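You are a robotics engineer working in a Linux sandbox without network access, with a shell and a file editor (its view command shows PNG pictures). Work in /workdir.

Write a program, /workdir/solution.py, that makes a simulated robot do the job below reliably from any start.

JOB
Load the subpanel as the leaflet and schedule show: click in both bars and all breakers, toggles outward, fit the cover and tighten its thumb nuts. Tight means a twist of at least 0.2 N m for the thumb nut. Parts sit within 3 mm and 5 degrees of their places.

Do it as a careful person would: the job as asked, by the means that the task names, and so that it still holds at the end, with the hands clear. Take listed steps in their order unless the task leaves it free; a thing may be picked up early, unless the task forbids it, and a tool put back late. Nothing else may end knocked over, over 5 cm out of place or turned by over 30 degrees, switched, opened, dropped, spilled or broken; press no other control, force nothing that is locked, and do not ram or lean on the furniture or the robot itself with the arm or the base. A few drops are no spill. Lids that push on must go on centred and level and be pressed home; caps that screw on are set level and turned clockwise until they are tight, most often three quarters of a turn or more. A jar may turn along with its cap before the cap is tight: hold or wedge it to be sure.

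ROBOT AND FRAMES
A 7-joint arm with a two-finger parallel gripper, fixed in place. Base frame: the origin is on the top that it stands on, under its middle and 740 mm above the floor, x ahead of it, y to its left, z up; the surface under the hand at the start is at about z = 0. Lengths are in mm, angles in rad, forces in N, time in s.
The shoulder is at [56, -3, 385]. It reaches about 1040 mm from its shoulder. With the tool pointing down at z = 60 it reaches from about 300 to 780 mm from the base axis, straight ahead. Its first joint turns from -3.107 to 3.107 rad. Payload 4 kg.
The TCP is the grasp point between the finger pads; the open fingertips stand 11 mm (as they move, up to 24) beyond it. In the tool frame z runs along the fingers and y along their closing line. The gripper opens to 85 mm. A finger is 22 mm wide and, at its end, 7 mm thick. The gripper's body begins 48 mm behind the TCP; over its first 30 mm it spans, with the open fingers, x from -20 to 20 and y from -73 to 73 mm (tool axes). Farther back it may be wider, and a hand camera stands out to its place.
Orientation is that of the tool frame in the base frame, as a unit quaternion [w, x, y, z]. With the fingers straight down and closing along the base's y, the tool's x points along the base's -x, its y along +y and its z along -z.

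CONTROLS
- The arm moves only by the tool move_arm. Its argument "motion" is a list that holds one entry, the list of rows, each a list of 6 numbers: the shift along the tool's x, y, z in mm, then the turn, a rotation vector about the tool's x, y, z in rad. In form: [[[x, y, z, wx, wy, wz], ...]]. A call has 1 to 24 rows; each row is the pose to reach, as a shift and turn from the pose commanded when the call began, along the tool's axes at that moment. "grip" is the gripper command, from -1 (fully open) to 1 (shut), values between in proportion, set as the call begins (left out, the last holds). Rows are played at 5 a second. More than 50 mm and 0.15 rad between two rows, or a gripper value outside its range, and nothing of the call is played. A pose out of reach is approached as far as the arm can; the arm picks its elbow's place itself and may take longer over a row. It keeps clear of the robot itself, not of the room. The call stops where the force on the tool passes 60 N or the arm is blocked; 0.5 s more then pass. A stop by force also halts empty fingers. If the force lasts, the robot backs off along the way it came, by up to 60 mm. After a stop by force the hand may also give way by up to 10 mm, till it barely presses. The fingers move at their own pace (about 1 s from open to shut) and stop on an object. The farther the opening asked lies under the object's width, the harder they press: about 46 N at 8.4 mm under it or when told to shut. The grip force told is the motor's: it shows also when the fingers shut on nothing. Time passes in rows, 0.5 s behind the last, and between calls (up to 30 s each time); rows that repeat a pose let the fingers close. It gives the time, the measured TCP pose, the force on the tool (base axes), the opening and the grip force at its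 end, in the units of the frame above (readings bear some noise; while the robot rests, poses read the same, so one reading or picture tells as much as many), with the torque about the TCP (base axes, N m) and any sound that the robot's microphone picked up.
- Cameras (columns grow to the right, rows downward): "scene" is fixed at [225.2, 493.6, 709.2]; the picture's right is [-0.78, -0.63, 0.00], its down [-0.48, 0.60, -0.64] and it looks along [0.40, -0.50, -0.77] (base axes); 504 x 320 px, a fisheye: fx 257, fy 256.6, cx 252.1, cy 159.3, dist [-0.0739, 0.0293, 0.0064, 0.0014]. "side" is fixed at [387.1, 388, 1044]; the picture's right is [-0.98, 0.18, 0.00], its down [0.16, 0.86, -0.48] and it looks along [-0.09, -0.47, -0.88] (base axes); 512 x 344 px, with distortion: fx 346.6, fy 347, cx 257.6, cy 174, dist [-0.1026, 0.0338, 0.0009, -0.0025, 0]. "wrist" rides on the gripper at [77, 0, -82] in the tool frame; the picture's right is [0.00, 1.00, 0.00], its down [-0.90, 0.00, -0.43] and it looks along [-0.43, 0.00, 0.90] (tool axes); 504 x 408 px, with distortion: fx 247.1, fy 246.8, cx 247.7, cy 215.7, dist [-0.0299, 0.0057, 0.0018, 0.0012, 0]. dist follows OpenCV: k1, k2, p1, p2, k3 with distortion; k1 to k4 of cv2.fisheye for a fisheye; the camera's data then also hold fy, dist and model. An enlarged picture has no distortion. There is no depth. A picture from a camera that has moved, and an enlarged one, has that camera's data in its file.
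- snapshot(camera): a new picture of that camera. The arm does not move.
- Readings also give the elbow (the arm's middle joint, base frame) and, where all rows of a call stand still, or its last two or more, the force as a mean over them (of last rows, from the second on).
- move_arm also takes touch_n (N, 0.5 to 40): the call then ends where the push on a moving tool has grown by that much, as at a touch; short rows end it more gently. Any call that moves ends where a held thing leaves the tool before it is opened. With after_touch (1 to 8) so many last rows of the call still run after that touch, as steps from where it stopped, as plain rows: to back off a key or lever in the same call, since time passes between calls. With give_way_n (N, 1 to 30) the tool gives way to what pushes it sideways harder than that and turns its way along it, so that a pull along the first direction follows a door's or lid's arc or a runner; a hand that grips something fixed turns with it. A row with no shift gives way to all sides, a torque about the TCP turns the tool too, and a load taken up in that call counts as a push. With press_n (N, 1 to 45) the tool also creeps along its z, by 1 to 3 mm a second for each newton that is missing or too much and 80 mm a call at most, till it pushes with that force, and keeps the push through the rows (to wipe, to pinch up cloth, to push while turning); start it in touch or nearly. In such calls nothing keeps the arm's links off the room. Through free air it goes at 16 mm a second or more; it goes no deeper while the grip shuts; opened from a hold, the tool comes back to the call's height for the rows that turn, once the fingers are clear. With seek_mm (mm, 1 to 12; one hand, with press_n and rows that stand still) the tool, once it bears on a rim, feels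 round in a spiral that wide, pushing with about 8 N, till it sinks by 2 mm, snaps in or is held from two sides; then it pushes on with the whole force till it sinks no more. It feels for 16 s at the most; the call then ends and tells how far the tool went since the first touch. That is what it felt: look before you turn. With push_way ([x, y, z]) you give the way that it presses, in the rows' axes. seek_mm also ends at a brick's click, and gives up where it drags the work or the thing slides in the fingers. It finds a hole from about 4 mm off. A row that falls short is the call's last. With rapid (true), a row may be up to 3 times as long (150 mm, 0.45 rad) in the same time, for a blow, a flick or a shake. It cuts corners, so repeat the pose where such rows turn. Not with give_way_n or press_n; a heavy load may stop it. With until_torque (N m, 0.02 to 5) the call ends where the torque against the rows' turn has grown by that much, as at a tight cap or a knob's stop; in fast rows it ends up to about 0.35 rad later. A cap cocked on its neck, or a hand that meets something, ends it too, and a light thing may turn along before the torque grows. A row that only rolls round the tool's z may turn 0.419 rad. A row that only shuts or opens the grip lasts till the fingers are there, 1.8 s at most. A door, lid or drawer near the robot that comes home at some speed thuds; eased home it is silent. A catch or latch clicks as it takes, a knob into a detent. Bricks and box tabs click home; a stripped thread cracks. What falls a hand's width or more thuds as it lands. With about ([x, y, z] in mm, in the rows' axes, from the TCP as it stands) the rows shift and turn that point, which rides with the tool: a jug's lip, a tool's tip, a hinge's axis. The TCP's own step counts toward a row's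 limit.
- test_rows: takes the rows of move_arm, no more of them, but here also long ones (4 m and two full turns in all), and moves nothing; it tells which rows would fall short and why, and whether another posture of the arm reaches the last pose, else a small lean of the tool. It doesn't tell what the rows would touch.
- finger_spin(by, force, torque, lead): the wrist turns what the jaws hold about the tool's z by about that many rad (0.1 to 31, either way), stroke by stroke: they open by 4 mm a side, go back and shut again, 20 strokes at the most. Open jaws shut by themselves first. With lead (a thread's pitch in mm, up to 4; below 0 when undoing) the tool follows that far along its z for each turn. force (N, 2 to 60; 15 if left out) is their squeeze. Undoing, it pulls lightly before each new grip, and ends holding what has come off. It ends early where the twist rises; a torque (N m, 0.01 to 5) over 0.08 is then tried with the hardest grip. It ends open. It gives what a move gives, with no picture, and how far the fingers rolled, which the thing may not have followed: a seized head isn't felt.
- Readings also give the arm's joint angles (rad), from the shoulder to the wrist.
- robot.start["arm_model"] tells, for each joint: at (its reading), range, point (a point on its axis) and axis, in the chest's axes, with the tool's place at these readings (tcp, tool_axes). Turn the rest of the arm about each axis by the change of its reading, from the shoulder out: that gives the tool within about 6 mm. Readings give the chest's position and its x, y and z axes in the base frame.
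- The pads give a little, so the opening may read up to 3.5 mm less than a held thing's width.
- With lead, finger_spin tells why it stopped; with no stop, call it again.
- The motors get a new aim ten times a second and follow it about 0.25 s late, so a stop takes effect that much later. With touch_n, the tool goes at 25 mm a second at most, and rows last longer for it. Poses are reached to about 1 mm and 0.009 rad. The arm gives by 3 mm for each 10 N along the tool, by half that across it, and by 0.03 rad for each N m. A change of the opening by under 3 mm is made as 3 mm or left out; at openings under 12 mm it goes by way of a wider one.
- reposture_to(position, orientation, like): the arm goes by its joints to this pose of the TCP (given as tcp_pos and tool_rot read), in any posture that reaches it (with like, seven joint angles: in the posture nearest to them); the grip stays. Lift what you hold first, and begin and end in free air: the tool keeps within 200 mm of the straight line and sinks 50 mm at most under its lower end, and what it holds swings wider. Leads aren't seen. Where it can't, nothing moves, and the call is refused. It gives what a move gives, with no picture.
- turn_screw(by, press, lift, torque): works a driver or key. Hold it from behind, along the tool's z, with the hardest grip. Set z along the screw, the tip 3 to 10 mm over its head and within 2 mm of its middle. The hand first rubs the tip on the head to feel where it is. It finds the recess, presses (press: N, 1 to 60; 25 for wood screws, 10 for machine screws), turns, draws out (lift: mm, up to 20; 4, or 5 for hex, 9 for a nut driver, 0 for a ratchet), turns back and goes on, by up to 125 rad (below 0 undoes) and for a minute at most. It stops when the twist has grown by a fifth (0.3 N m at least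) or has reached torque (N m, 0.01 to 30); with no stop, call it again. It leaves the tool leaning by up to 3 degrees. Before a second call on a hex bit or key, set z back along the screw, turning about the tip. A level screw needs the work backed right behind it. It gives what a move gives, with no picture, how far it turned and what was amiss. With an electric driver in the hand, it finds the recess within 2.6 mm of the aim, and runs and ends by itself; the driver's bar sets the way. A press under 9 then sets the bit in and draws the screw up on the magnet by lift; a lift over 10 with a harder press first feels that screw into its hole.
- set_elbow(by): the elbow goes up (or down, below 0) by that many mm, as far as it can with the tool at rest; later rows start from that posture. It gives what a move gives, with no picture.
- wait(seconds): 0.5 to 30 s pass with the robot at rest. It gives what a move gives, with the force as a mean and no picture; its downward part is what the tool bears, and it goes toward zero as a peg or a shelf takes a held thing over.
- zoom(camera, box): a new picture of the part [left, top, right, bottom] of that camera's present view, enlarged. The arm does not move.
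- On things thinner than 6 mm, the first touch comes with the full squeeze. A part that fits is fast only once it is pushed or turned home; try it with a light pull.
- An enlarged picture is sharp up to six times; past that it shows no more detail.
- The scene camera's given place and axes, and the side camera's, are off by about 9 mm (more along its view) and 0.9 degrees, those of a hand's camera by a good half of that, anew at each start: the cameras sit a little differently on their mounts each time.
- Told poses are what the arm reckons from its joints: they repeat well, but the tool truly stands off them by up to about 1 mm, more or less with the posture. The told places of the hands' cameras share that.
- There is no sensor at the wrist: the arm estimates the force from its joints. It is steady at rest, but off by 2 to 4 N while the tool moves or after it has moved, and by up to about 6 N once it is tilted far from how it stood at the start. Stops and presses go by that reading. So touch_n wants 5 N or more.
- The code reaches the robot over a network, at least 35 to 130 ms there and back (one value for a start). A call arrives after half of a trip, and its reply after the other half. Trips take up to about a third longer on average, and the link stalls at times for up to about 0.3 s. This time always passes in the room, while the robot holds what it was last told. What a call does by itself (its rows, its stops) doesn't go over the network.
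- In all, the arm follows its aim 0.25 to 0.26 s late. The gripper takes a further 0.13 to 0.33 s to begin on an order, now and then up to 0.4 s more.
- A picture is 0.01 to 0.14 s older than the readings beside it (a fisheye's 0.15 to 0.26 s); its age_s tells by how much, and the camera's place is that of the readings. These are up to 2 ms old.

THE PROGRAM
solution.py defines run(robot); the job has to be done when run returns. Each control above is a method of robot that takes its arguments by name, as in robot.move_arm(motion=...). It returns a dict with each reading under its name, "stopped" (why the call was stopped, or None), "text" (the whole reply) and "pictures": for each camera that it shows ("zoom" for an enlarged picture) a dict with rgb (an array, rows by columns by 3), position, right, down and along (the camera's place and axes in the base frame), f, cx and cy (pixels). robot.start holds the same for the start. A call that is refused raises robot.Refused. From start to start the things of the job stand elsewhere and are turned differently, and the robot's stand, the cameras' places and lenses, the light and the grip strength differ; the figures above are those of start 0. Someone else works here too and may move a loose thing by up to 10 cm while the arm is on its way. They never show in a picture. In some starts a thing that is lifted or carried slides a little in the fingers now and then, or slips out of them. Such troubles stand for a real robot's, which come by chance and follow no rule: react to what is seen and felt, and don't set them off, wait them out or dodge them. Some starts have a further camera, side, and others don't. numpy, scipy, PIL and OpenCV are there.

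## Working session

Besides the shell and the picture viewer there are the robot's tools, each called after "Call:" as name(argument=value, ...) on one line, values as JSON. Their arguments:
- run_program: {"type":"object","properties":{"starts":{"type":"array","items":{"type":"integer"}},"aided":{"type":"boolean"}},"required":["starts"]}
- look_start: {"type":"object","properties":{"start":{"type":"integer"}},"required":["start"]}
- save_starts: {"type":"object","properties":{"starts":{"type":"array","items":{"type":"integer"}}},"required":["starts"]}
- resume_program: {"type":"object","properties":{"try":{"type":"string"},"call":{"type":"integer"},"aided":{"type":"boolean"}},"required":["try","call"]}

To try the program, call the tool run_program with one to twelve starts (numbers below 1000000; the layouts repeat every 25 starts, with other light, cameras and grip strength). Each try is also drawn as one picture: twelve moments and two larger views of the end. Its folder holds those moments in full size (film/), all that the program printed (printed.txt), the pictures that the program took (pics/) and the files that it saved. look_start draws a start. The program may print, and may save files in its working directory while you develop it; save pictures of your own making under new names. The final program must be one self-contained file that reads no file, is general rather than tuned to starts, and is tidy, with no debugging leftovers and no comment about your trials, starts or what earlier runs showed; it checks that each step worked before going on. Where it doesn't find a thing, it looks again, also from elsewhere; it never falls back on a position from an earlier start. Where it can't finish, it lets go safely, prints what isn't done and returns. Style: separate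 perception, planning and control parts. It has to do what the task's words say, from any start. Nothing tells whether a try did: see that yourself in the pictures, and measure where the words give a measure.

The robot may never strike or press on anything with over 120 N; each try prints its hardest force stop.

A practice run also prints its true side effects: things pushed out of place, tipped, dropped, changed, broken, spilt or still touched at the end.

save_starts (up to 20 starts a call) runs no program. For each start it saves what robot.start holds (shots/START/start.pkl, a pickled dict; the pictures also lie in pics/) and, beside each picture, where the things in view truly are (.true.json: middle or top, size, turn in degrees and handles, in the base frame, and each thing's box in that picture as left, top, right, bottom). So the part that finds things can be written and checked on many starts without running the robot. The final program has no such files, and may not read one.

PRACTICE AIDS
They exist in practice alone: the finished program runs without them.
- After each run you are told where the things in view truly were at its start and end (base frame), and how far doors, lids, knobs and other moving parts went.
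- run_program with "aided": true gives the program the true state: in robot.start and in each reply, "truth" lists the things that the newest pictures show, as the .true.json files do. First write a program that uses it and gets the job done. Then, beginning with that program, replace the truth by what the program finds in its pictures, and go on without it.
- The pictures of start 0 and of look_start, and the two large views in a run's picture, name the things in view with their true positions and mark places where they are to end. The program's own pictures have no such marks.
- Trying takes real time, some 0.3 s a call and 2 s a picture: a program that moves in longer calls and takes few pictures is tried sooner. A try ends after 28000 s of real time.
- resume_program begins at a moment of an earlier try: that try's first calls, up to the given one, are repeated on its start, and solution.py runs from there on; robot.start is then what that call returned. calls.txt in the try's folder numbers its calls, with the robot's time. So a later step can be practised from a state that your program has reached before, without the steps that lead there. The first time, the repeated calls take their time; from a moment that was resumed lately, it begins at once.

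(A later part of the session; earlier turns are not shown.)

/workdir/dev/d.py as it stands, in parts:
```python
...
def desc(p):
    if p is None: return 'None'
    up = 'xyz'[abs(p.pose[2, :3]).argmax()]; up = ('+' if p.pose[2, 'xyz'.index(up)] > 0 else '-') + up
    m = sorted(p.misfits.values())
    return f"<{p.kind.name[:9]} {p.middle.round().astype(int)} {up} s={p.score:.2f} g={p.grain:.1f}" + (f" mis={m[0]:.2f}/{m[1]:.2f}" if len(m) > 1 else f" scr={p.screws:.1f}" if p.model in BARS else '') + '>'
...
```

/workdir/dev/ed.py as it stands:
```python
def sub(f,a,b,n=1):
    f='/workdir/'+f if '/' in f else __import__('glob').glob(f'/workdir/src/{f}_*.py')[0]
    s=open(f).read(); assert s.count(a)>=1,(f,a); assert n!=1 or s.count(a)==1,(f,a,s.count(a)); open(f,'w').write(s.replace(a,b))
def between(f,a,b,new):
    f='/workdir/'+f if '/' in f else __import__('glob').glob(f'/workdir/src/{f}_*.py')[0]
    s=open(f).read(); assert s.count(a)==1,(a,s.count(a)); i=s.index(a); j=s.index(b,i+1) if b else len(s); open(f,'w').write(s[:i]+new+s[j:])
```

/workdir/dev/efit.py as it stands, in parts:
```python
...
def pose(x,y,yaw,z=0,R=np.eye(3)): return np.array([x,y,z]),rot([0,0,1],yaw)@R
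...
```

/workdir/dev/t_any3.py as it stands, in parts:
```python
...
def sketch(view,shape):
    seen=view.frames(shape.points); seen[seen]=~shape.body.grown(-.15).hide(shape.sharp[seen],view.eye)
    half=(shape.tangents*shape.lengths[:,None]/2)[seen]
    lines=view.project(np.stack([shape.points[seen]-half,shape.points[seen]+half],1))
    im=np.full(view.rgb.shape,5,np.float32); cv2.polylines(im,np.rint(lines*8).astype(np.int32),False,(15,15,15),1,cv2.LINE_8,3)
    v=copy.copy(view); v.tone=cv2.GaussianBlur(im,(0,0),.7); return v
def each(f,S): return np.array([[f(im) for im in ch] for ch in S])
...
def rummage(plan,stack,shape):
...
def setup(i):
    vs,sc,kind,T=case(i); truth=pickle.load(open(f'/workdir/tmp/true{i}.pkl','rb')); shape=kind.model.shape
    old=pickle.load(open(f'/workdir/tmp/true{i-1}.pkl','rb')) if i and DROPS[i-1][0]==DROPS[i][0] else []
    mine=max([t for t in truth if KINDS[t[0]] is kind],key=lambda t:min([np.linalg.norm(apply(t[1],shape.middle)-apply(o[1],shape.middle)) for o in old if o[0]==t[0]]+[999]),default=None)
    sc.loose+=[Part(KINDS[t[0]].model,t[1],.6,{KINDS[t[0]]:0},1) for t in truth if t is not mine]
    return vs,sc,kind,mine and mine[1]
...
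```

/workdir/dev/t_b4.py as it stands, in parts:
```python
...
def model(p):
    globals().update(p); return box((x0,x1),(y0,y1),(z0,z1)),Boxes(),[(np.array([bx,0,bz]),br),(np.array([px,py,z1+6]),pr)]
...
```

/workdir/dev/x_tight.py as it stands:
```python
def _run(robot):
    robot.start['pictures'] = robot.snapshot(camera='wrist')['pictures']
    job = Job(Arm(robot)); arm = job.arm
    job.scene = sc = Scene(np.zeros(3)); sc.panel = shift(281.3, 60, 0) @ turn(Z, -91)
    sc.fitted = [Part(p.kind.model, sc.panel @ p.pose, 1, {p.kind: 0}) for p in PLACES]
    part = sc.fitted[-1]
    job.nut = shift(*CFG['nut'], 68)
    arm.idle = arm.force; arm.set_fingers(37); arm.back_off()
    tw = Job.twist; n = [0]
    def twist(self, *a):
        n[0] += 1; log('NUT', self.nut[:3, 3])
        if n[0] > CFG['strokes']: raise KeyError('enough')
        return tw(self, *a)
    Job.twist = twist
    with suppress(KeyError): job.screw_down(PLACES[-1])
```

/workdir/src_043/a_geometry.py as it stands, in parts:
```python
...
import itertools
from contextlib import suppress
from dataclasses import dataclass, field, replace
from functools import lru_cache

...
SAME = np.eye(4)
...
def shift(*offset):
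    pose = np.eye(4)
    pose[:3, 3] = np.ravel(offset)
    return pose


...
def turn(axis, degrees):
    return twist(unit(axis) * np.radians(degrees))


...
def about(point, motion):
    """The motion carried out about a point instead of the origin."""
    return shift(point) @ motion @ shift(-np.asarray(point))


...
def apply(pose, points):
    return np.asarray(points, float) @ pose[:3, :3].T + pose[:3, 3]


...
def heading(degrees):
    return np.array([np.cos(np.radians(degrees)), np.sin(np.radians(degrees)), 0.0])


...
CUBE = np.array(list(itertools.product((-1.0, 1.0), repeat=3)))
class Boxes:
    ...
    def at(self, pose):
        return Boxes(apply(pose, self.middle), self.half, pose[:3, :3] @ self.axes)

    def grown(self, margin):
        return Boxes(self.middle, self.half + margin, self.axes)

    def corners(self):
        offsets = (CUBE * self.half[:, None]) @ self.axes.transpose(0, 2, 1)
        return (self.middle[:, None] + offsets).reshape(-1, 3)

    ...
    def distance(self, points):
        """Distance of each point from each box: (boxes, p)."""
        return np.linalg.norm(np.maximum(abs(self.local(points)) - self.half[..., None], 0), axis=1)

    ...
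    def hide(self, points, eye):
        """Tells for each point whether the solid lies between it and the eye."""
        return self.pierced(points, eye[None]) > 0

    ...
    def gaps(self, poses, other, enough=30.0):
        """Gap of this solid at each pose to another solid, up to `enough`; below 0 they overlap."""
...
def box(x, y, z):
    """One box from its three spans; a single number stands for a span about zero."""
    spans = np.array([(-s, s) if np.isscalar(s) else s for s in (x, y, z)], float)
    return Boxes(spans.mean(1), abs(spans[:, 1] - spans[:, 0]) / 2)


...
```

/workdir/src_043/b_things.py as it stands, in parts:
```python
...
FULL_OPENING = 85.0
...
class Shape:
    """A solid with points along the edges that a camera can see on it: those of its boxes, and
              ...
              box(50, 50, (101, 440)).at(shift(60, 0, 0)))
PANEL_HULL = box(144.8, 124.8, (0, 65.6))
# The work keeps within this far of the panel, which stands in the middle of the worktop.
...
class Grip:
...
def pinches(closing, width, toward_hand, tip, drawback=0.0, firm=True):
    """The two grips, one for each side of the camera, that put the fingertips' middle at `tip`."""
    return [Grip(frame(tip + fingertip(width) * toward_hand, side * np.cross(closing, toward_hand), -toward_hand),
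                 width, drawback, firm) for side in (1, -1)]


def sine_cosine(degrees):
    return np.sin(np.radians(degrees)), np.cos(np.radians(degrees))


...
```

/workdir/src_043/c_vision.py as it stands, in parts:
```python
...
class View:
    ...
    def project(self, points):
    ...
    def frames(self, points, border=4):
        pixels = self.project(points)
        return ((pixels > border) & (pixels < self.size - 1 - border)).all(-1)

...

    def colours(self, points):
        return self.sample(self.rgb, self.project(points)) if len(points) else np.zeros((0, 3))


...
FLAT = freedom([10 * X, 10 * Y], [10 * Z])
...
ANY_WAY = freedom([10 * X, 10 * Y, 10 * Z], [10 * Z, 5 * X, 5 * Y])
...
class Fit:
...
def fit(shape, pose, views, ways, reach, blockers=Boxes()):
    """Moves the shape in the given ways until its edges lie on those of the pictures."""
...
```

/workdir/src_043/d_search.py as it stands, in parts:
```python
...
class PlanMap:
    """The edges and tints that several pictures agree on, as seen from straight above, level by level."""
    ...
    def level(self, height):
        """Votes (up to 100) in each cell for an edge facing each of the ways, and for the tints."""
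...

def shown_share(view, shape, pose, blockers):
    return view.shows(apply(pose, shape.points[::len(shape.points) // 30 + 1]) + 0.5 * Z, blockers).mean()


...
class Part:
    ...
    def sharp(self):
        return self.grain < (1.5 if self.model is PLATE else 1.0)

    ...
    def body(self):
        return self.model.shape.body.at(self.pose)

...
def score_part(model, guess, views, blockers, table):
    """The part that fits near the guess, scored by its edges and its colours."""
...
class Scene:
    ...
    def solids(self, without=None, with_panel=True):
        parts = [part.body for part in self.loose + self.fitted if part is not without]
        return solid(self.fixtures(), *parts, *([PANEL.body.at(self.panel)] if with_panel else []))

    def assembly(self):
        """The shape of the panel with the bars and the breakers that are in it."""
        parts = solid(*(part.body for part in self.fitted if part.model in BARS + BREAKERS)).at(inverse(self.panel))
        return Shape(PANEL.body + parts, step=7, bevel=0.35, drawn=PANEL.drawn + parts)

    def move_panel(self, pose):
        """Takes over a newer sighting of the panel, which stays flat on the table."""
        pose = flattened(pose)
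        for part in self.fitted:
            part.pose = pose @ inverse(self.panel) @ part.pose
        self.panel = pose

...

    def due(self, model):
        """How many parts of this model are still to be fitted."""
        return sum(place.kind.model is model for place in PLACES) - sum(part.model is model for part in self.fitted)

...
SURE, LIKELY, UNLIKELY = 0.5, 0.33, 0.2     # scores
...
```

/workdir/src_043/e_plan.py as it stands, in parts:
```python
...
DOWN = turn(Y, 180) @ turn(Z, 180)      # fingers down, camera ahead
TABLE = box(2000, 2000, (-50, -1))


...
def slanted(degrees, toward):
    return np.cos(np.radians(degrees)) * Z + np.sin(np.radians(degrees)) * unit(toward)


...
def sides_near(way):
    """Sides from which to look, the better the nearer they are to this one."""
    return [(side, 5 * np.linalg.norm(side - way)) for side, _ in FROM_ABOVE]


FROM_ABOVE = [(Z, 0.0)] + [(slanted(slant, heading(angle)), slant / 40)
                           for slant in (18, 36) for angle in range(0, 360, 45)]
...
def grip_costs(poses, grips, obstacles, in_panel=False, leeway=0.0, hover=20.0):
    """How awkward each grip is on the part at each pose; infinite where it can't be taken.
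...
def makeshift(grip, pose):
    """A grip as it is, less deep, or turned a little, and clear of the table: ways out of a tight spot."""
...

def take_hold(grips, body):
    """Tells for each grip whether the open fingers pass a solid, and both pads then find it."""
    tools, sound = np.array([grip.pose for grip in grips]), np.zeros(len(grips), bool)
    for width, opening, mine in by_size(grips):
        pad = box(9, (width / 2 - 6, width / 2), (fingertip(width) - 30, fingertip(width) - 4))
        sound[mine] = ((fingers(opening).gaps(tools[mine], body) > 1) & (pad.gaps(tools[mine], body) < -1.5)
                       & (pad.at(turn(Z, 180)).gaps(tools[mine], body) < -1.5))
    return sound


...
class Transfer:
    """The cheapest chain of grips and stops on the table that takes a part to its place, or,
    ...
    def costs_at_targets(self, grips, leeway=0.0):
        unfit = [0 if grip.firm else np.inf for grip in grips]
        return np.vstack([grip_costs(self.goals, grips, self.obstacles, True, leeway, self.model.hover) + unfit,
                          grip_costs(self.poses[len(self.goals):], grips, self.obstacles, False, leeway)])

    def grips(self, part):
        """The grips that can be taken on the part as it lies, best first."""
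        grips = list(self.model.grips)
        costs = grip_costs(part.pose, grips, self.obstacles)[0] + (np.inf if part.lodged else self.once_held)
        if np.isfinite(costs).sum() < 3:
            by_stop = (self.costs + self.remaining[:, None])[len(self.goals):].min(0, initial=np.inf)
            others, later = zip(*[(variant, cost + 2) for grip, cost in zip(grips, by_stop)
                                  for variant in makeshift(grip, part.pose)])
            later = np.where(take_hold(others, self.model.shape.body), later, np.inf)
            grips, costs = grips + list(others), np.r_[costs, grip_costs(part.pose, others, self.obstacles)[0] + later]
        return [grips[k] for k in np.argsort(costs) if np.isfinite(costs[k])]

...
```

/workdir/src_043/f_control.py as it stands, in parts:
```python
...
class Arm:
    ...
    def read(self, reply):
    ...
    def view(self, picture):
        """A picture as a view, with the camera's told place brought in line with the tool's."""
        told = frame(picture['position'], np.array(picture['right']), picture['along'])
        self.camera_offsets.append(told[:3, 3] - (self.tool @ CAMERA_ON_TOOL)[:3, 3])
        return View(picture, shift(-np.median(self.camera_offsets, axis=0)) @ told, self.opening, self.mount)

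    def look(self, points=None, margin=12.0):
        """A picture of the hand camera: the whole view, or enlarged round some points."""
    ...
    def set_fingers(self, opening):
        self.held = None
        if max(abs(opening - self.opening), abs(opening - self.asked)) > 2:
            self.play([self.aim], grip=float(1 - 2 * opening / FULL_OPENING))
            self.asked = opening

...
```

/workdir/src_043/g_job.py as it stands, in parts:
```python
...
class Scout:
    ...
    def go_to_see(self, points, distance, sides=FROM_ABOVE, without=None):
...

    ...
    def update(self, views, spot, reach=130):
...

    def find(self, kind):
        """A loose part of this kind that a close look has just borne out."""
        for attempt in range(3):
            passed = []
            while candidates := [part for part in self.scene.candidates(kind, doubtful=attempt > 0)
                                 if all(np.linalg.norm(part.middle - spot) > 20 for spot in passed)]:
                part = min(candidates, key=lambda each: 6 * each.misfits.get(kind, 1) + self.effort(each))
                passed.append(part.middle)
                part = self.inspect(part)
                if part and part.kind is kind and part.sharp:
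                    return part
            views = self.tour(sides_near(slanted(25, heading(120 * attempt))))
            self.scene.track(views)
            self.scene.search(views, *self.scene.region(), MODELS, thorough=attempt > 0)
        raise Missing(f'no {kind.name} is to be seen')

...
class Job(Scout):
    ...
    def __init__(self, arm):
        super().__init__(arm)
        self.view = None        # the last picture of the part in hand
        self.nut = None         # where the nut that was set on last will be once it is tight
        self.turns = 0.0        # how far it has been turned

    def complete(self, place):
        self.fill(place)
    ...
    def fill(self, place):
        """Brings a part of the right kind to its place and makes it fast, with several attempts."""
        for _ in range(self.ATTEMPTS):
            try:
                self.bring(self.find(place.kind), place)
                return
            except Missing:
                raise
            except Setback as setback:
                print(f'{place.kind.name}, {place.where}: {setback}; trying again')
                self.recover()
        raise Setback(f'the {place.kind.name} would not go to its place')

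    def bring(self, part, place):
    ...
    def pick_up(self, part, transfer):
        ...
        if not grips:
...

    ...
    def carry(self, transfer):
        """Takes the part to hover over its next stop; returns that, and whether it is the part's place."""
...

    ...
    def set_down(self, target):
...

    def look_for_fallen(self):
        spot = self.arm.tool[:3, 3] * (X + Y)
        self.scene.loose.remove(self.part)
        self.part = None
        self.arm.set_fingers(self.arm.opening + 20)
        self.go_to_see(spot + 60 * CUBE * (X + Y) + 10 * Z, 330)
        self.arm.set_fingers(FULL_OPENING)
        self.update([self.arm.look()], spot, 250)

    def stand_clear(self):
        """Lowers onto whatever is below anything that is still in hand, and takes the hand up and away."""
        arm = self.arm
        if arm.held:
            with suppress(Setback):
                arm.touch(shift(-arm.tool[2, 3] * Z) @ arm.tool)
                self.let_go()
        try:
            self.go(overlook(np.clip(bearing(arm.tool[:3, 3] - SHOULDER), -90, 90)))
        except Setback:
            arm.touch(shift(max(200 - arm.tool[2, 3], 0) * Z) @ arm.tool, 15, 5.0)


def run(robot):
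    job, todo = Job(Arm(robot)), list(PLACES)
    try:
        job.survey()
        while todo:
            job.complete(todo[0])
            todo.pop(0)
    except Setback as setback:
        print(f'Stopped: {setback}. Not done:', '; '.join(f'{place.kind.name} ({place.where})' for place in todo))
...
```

```bash
cd /workdir && cat > dev/t_lg2.py <<'EOF'
import sys; sys.argv=sys.argv[:2]
from t_any3 import *
def corner_grips(body, pose):
    grips=[]
    for middle,half in zip(body.middle,body.half):
        for k in range(3):
            closing,u,v=np.roll(np.eye(3),-k,0); hu,hv=half@u,half@v
            if min(hu,hv)<6.5 or half[k]>38.5: continue
            for angle in range(0,360,15):
                sin,cos=sine_cosine(angle); toward=sin*u+cos*v
                if pose[2,:3]@toward<0.4: continue
                for a,b in itertools.product(np.linspace(-hu,hu,int(hu/3)+1),np.linspace(-hv,hv,int(hv/3)+1)):
                    grips+=pinches(closing,2*half[k],toward,middle+a*u+b*v,1,False)
    return grips
O=Grip.opening
for i in eval(sys.argv[1]):
    vs,sc,kind,true=setup(i)
    part=Part(kind.model,true,.6,{kind:0},1); sc.loose.append(part); out=[]
    for clear in (12,8,6):
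        Grip.opening=lambda s,in_panel=False:int(min(s.width+clear,85)); t0=time.time()
        G=corner_grips(kind.model.shape.body,true); G=[g for g,ok in zip(G,take_hold(G,kind.model.shape.body)) if ok]
        c=grip_costs(true,G,sc.solids(without=part))[0]; ok=np.isfinite(c)
        out.append(f'{clear}: {ok.sum()}/{len(G)} {sorted({int(g.width) for g,o in zip(G,ok) if o})} {time.time()-t0:.0f}s')
    print(i,*out,flush=True)
EOF
python dev/t_lg2.py "[2,5,7,8]" > tmp/a.txt & python dev/t_lg2.py "[10,12,15,1]" > tmp/b.txt; wait; cat tmp/a.txt tmp/b.txt
```

```text
2 12: 117/2466 [24] 0s 8: 117/2416 [24] 0s 6: 117/2356 [24] 0s
5 12: 7/578 [76] 0s 8: 6/578 [76] 0s 6: 6/574 [76] 0s
7 12: 0/578 [] 0s 8: 0/578 [] 0s 6: 0/574 [] 0s
8 12: 0/582 [] 0s 8: 0/582 [] 0s 6: 0/576 [] 0s
10 12: 0/582 [] 0s 8: 0/582 [] 0s 6: 0/576 [] 0s
12 12: 0/514 [] 0s 8: 0/514 [] 0s 6: 0/510 [] 0s
15 12: 84/1002 [14] 0s 8: 88/1000 [14] 0s 6: 90/998 [14] 0s
1 12: 42/2200 [24, 76] 1s 8: 36/2150 [24, 76] 1s 6: 40/2108 [24, 76] 1s
```

```bash
cd /workdir && cat > /tmp/e.py <<'EOF'
exec(open('/workdir/dev/ed.py').read())
sub('a','from contextlib import suppress\n','from contextlib import suppress\nfrom copy import copy\n')
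sub('c','''    def colours(self, points):''','''    def sketch(self, shape):
        """The same view with nothing in it but the edges of a shape."""
        seen = self.frames(shape.points)
        seen[seen] = ~shape.body.grown(-0.15).hide(shape.sharp[seen], self.eye)
        half = shape.tangents * shape.lengths[:, None] / 2
        lines = self.project(np.stack([shape.points - half, shape.points + half], 1)[seen])
        drawing, canvas = copy(self), np.full_like(self.tone, 5)
        cv2.polylines(canvas, np.rint(8 * lines).astype(np.int32), False, (15, 15, 15), shift=3)
        drawing.tone = cv2.GaussianBlur(canvas, (0, 0), 0.7)
        return drawing

    def colours(self, points):''')
sub('d','''def shown_share(''','''class SpaceMap:
    """Votes throughout a space for edges that the known solids don't account for, and for blank
    faces where those should show edges. With them a shape is found at any height and slant."""
    RISE, LEVELS, SLANTS = 8, 18, 260
    BLANK = PlanMap.WAYS

    def __init__(self, views, table, low, high, cell, solids):
        known = Shape(solids[np.linalg.norm(solids.half, axis=1) < 300], step=4)
        plans = [PlanMap(pictures, table, low, high, cell, solids)
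                 for pictures in (views, [view.sketch(known) for view in views])]
        seen, due = (np.stack([plan.level(self.RISE * k)[:self.BLANK] for k in range(self.LEVELS)], 1) for plan in plans)
        edges = np.maximum(seen, -10) * (1 - np.clip(due / 100, 0, 1))
        self.votes = np.vstack([edges, [np.minimum(due.max(0), 50) - seen.max(0)]]).astype(np.int16)
        self.low, self.cell = plans[0].low, np.array([cell, cell, self.RISE])

    def match(self, shape):
        """For each way that the shape may be turned, the pose that suits best; the likeliest first."""
        pad, found = (shape.radius / self.cell).astype(int) + 2, []
        padded = np.pad(self.votes, [(0, 0)] + [(n, n) for n in pad[::-1]])
        padded[:, :pad[2]] = -100
        _, height, depth, width = np.subtract(self.votes.shape, (0, 4, 0, 0))
        for k in range(self.SLANTS):
            slant = np.degrees(np.arccos(1 - (2 * k + 1) / self.SLANTS))
            rest = turn(Y, slant) @ turn(Z, 137.5 * k) @ shift(-shape.middle)
            points, facing = space_marks(shape, rest)
            for yaw in np.arange(0, 360, np.degrees(1.7 * self.cell[0] / shape.radius)):
                cells = np.rint(apply(turn(Z, yaw), points) / self.cell).astype(int) + pad
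                ways = np.rint((facing + np.radians(yaw)) / np.pi * PlanMap.WAYS).astype(int) % PlanMap.WAYS
                votes = np.zeros((height, depth, width), np.int16)
                for channel, (u, v, w) in itertools.zip_longest(ways, cells.tolist(), fillvalue=self.BLANK):
                    votes += padded[channel, w:w + height, v:v + depth, u:u + width]
                spot = np.unravel_index(votes.argmax(), votes.shape)[::-1] * self.cell + [*self.low, 0]
                found.append(Fit(shift(spot) @ turn(Z, yaw) @ rest, votes.max() / np.sqrt(len(points))))
        return [each.pose for each in sorted(found, key=lambda each: -each.score)]


def space_marks(shape, rest):
    """What a slanting shape shows from above: points on its edges and then on its faces, and the ways
    that the edges face."""
    def thinned(points, share):
        return np.unique(np.rint(points[:, :2] / (share * shape.radius)), axis=0, return_index=True)[1]

    eye, tangents = shape.middle + 5000 * rest[2, :3], shape.tangents @ rest[:3, :3].T
    seen = shape.outline & (abs(tangents[:, 2]) < 0.75)
    seen &= ~shape.body.grown(-0.15).hide(shape.sharp + 0.5 * rest[2, :3], eye)
    edges = apply(rest, shape.points[seen])
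    faces = np.vstack([shape.body.faces(share)[0] for share in (0.25, 0.5, 0.75)])
    faces = apply(rest, faces[~shape.body.hide(faces, eye)])
    faces = faces[np.linalg.norm((faces[:, None] - edges)[..., :2], axis=2).min(1) > 5]
    some = thinned(edges, 0.16)
    return np.vstack([edges[some], faces[thinned(faces, 0.2)]]), np.arctan2(tangents[:, 0], -tangents[:, 1])[seen][some]


def shown_share(''')
sub('d','''    def due(self, model):''','''    def search_space(self, views, low, high, model):
        """Adds and returns a part of this model that lies anyhow on or against the known things, if there is one."""
        def refit(pose):
            return fit(shape, fit(shape, pose, views, ANY_WAY, 5, solids).pose, views, ANY_WAY, 3, solids)

        def rests(poses, leeway):
            return abs(shape.body.gaps(poses, solids + TABLE)) < leeway

        shape, solids = model.shape, self.solids()
        solids = solids[solids.distance((low + high)[None] / 2)[:, 0] < np.linalg.norm(high - low)]
        space = SpaceMap(views, self.table, low, high, max(3.0, shape.radius / 25), solids)
        guesses = np.array(space.match(shape)[:3000])
        fits = sorted(map(refit, guesses[rests(guesses, 8)][:120]), key=lambda each: -each.weight)[:10]
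        fits += [refit(each.pose @ about(shape.middle, turn(axis, 180))) for each in fits for axis in (X, Y, Z)]
        found = max((each for each in fits if rests(each.pose, 3.5)), key=lambda each: each.weight, default=Fit(SAME))
        if found.score < 0.42:
            return None
        self.loose.append(score_part(model, found.pose, views, solids, self.table))
        return self.loose[-1]

    def due(self, model):''')
sub('e','''TABLE = box(2000, 2000, (-50, -1))
''','')
sub('b','''PANEL_HULL = box(''','''TABLE = box(2000, 2000, (-50, -1))
PANEL_HULL = box(''')
sub('e','''    return [(side, 5 * np.linalg.norm(side - way)) for side, _ in FROM_ABOVE]''','''    return [(way, 0.0)] + [(side, 5 * np.linalg.norm(side - way)) for side, _ in FROM_ABOVE]''')
sub('e','''def take_hold(grips, body):''','''def nips(shape, pose):
    """Grips from above on any two opposite faces of a part's bulk, even if only by a corner."""
    body, grips = shape.body, []
    bulk = body[body.half.prod(1) > 0.15 * body.half.prod(1).max()]
    for (middle, half, axes), k in itertools.product(zip(bulk.middle, bulk.half, bulk.axes), range(3)):
        spans = [np.outer(np.linspace(-half[j], half[j], min(int(half[j] / 3) + 1, 13)), axes[:, j])
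                 for j in (k - 1, k - 2)]
        for (sin, cos), a, b in itertools.product(map(sine_cosine, range(0, 360, 15)), *spans):
            toward_hand, tip = sin * axes[:, k - 1] + cos * axes[:, k - 2], middle + a + b
            if pose[2, :3] @ toward_hand > 0.4 and half[k] < 39:
                lever = np.linalg.norm(tip + 10 * toward_hand - shape.middle)
                grips += pinches(axes[:, k], 2 * half[k], toward_hand, tip, 1 + lever / 20, False)
    return [replace(grip, play=2) for grip in grips]


def take_hold(grips, body):''')
between('e','''            by_stop = (self.costs''','''        return [grips[k] for k in np.argsort(costs)''','''            shape = self.model.shape
            others = [variant for grip in grips for variant in makeshift(grip, part.pose)] + nips(shape, part.pose)
            now = np.where(take_hold(others, shape.body), grip_costs(part.pose, others, self.obstacles)[0], np.inf)
            best = np.argsort(now)[:400]
            others = [others[k] for k in best]
            later = (self.costs_at_targets(others, leeway=0.5) + self.remaining[:, None]).min(0, initial=np.inf)
            grips, costs = grips + others, np.r_[costs, now[best] + later + 2]
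''')
sub('g','''    def find(self, kind):''','''    def rummage(self, model, spot):
        """Looks from five sides for a part that lies on or against something near a spot; returns it, if any."""
        scene, views, space = self.scene, [], spot * (X + Y) + 40 * Z + CUBE * [150, 150, 40]
        scene.loose = [part for part in scene.loose if part.model is not model
                       or not part.lodged and part.score > SURE or abs(part.middle - spot)[:2].max() > 150]
        for way in [Z] + [slanted(24, heading(angle)) for angle in range(0, 360, 90)]:
            with suppress(Setback):
                self.go_to_see(space, 370, sides_near(way))
                views.append(self.arm.look(space, 20))
        if not views:
            return None
        found = fit(scene.assembly(), scene.panel, views, FLAT, 5)
        if found.score > LIKELY and found.seen > 0.5:
            scene.move_panel(found.pose)
        return scene.search_space(views, space.min(0), space.max(0), model)

    def find(self, kind):''')
sub('g','''        self.turns = 0.0        # how far it has been turned
''','''        self.turns = 0.0        # how far it has been turned
        self.astray = []        # the model of each part that fell and isn't flat on the table, and where it fell
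''')
sub('g','''                self.bring(self.find(place.kind), place)
                return
            except Missing:
                raise
''','''                self.retrieve()
                self.bring(self.find(place.kind), place)
                return
            except Missing:
                if searched_panel:
                    raise
                self.astray.append((place.kind.model, self.scene.panel[:3, 3]))
                searched_panel = True
''')
sub('g','''with several attempts."""
''','''with several attempts."""
        searched_panel = False
''')
between('g','''    def look_for_fallen(self):''','''    def stand_clear''','''    def look_for_fallen(self):
        def count():
            return sum(part.model is model and part.score > 0.4 for part in self.scene.loose)

        model, spot = self.part.model, self.arm.tool[:3, 3] * (X + Y)
        self.scene.loose.remove(self.part)
        self.astray.append((model, spot))
        self.part, before = None, count()
        self.arm.set_fingers(self.arm.opening + 20)
        self.go_to_see(spot + 60 * CUBE * (X + Y) + 10 * Z, 330)
        self.arm.set_fingers(FULL_OPENING)
        self.update([self.arm.look()], spot, 250)
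        if count() > before and PANEL_HULL.at(self.scene.panel).distance(spot[None]).min() > 0:
            self.astray.pop()

    def retrieve(self):
        """Finds the parts that have come to lie on or against something, and lays them flat on the table."""
        while self.astray:
            (model, spot), middle = self.astray[-1], self.scene.panel[:3, 3]
            part = self.rummage(model, spot)
            if not part and 30 < np.linalg.norm((spot - middle)[:2]) < 300:
                part = self.rummage(model, middle)
            if part and part.lodged:
                self.astray[-1], transfer = (model, part.middle), Transfer(self.scene, part, None)
                self.pick_up(part, transfer)
            self.astray.pop()
            if self.arm.held:
                self.set_down(self.carry(transfer)[0])

''')
EOF
python /tmp/e.py; awk 'length>120{print FILENAME": "FNR": "length}' src/*.py
cat > dev/t_sp.py <<'EOF'
import sys; sys.argv=sys.argv[:2]
from t_any3 import setup
from d import *
for i in eval(sys.argv[1]):
    vs,sc,kind,true=setup(i); shape=kind.model.shape; t0=time.time(); c=sc.panel[:3,3]+40*Z+CUBE*[150,150,40]
    f=fit(sc.assembly(),sc.panel,vs,FLAT,5)
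    p=sc.search_space(vs,c.min(0),c.max(0),kind.model); t1=time.time()
    e=p and true is not None and np.linalg.norm(apply(p.pose,shape.body.corners())-apply(true,shape.body.corners()),axis=1).max().round(1)
    G=p and Transfer(sc,p,None).grips(p)
    print(i,kind.name[:8],f'panel {f.score:.2f} {f.seen:.1f}',desc(p),'err',e,p and p.lodged,p and len(G),f'{t1-t0:.0f}s {time.time()-t1:.0f}s',flush=True)
EOF
(OMP_NUM_THREADS=1 python dev/t_sp.py "range(0,12)" > tmp/a.txt 2>&1 &); (OMP_NUM_THREADS=1 python dev/t_sp.py "range(12,23)" > tmp/b.txt 2>&1 &); sleep 570; cat tmp/a.txt tmp/b.txt
```

```text
src/d_search.py: 126: 121
0 15 A bre panel 0.53 2.6 <15 A brea [314  18  31] -y s=0.53 g=1.1 mis=0.09/1.68> err 1.9 True 15 38s 3s
1 ground f panel 0.48 2.6 <ground fa [258 -14  46] -y s=0.58 g=1.0 mis=0.33/0.79> err 0.0 True 6 38s 3s
2 arc faul panel 0.47 2.6 <15 A brea [345 -34  45] -z s=0.44 g=1.0 mis=0.75/0.75> err 0.5 True 0 37s 2s
3 dryer br panel 0.57 3.4 <dryer bre [320  99  54] +z s=0.48 g=0.9 mis=0.19/1.76> err 0.2 True 400 45s 3s
4 15 A bre panel 0.52 3.4 <15 A brea [291 206  32] +y s=0.50 g=0.9 mis=0.07/1.71> err 4.2 True 110 40s 3s
5 ground f panel 0.46 3.3 <ground fa [234 133  36] -y s=0.69 g=1.0 mis=0.09/0.47> err 0.2 True 9 39s 3s
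6 15 A bre panel 0.44 3.4 None err None None None 36s 0s
7 15 A bre panel 0.51 2.8 <15 A brea [382  97  36] +y s=0.46 g=1.0 mis=0.14/1.59> err 1.3 True 0 36s 2s
8 15 A bre panel 0.47 2.7 <15 A brea [312  99  37] +y s=0.50 g=1.0 mis=0.10/1.57> err 0.1 True 4 38s 2s
9 ground f panel 0.45 2.7 <ground fa [377  55  59] -y s=0.64 g=1.0 mis=0.07/0.47> err 0.1 True 68 37s 3s
10 20 A bre panel 0.43 2.7 <20 A brea [233  89  33] -y s=0.62 g=1.0 mis=0.07/1.32> err 0.1 True 0 37s 2s
11 15 A bre panel 0.60 3.1 <15 A brea [266 130  37] -y s=0.61 g=0.9 mis=0.06/1.67> err 0.0 True 102 36s 2s
12 ground f panel 0.57 3.1 <ground fa [378  68  33] -y s=0.64 g=1.0 mis=0.17/0.52> err 0.1 True 0 38s 3s
13 15 A bre panel 0.52 3.1 <15 A brea [360 129  46] -y s=0.59 g=1.0 mis=0.24/1.80> err 0.0 True 122 38s 3s
14 15 A bre panel 0.52 3.1 <15 A brea [394 263  75] -y s=0.62 g=0.8 mis=0.10/1.61> err 0.0 True 368 39s 3s
15 neutral  panel 0.64 3.5 <neutral b [228 318  38] -z s=0.82 g=1.0 scr=2.8> err 0.0 True 44 33s 3s
16 ground b panel 0.63 3.5 <ground ba [242 249  33] +x s=0.76 g=1.0 scr=1.0> err 0.6 True 286 26s 4s
17 dryer br panel 0.58 3.5 <dryer bre [344 314  52] -y s=0.62 g=0.9 mis=0.16/1.65> err 0.0 True 400 47s 3s
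18 15 A bre panel 0.56 3.5 <15 A brea [319 173  41] -y s=0.56 g=0.9 mis=0.18/1.79> err 0.1 True 322 37s 2s
19 ground f panel 0.58 2.9 <15 A brea [244 164  35] +y s=0.27 g=1.1 mis=0.55/1.03> err False True 35 38s 2s
20 15 A bre panel 0.58 2.9 None err None None None 36s 0s
21 15 A bre panel 0.55 3.0 <15 A brea [268 331  77] -y s=0.55 g=0.8 mis=0.19/1.46> err 0.3 True 391 36s 3s
22 ground f panel 0.52 2.9 <ground fa [381 153  51] -x s=0.59 g=1.0 mis=0.18/0.54> err 0.2 True 5 38s 3s
```

```bash
cd /workdir; ls src dev; wc -l src/*.py; cat dev/cfg.py; ls runs | tail -5
```

```text
dev:
__pycache__
ba.py
build.py
cfg.py
d.py
drops.py
ed.py
efit.py
g_br.py
g_br2.py
g_c.py
g_c2.py
g_pan2.py
g_panel.py
geo.py
harness.py
kin0.py
layouts.py
lg.sh
lib.py
low.sh
mos.py
nuts.sh
pcal.py
presses.py
probe_tail.py
slips.py
t1.py
t2.py
t_any.py
t_any2.py
t_any3.py
t_b.py
t_b2.py
t_b3.py
t_b4.py
t_big.py
t_board.py
t_cal.py
t_cal2.py
t_col.py
t_cov.py
t_drop.py
t_fail.py
t_fail2.py
t_hand.py
t_id.py
t_inst.py
t_j.py
t_lg.py
t_lg2.py
t_mem.py
t_miss.py
t_nut.py
t_nut2.py
t_plan.py
t_ring.py
t_route.py
t_scene.py
t_skew.py
t_skew2.py
t_small.py
t_sp.py
t_sv.py
t_true.py
t_truth.py
t_vote.py
t_where.py
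t_x.py
tail.py
tri.py
v_hold.py
v_miss.py
v_ov.py
x1.py
x_drop.py
x_nut.py
x_tight.py

src:
a_geometry.py
b_things.py
c_vision.py
d_search.py
e_plan.py
f_control.py
g_job.py
   213 src/a_geometry.py
   321 src/b_things.py
   259 src/c_vision.py
   443 src/d_search.py
   367 src/e_plan.py
   149 src/f_control.py
   531 src/g_job.py
  2283 total
CFG=dict(cut=110,extra='/workdir/dev/x_tight.py',nut=(176.6,59.8),strokes=40)
039_start301
040_start301
041_start301
042_start301
043_start301
```

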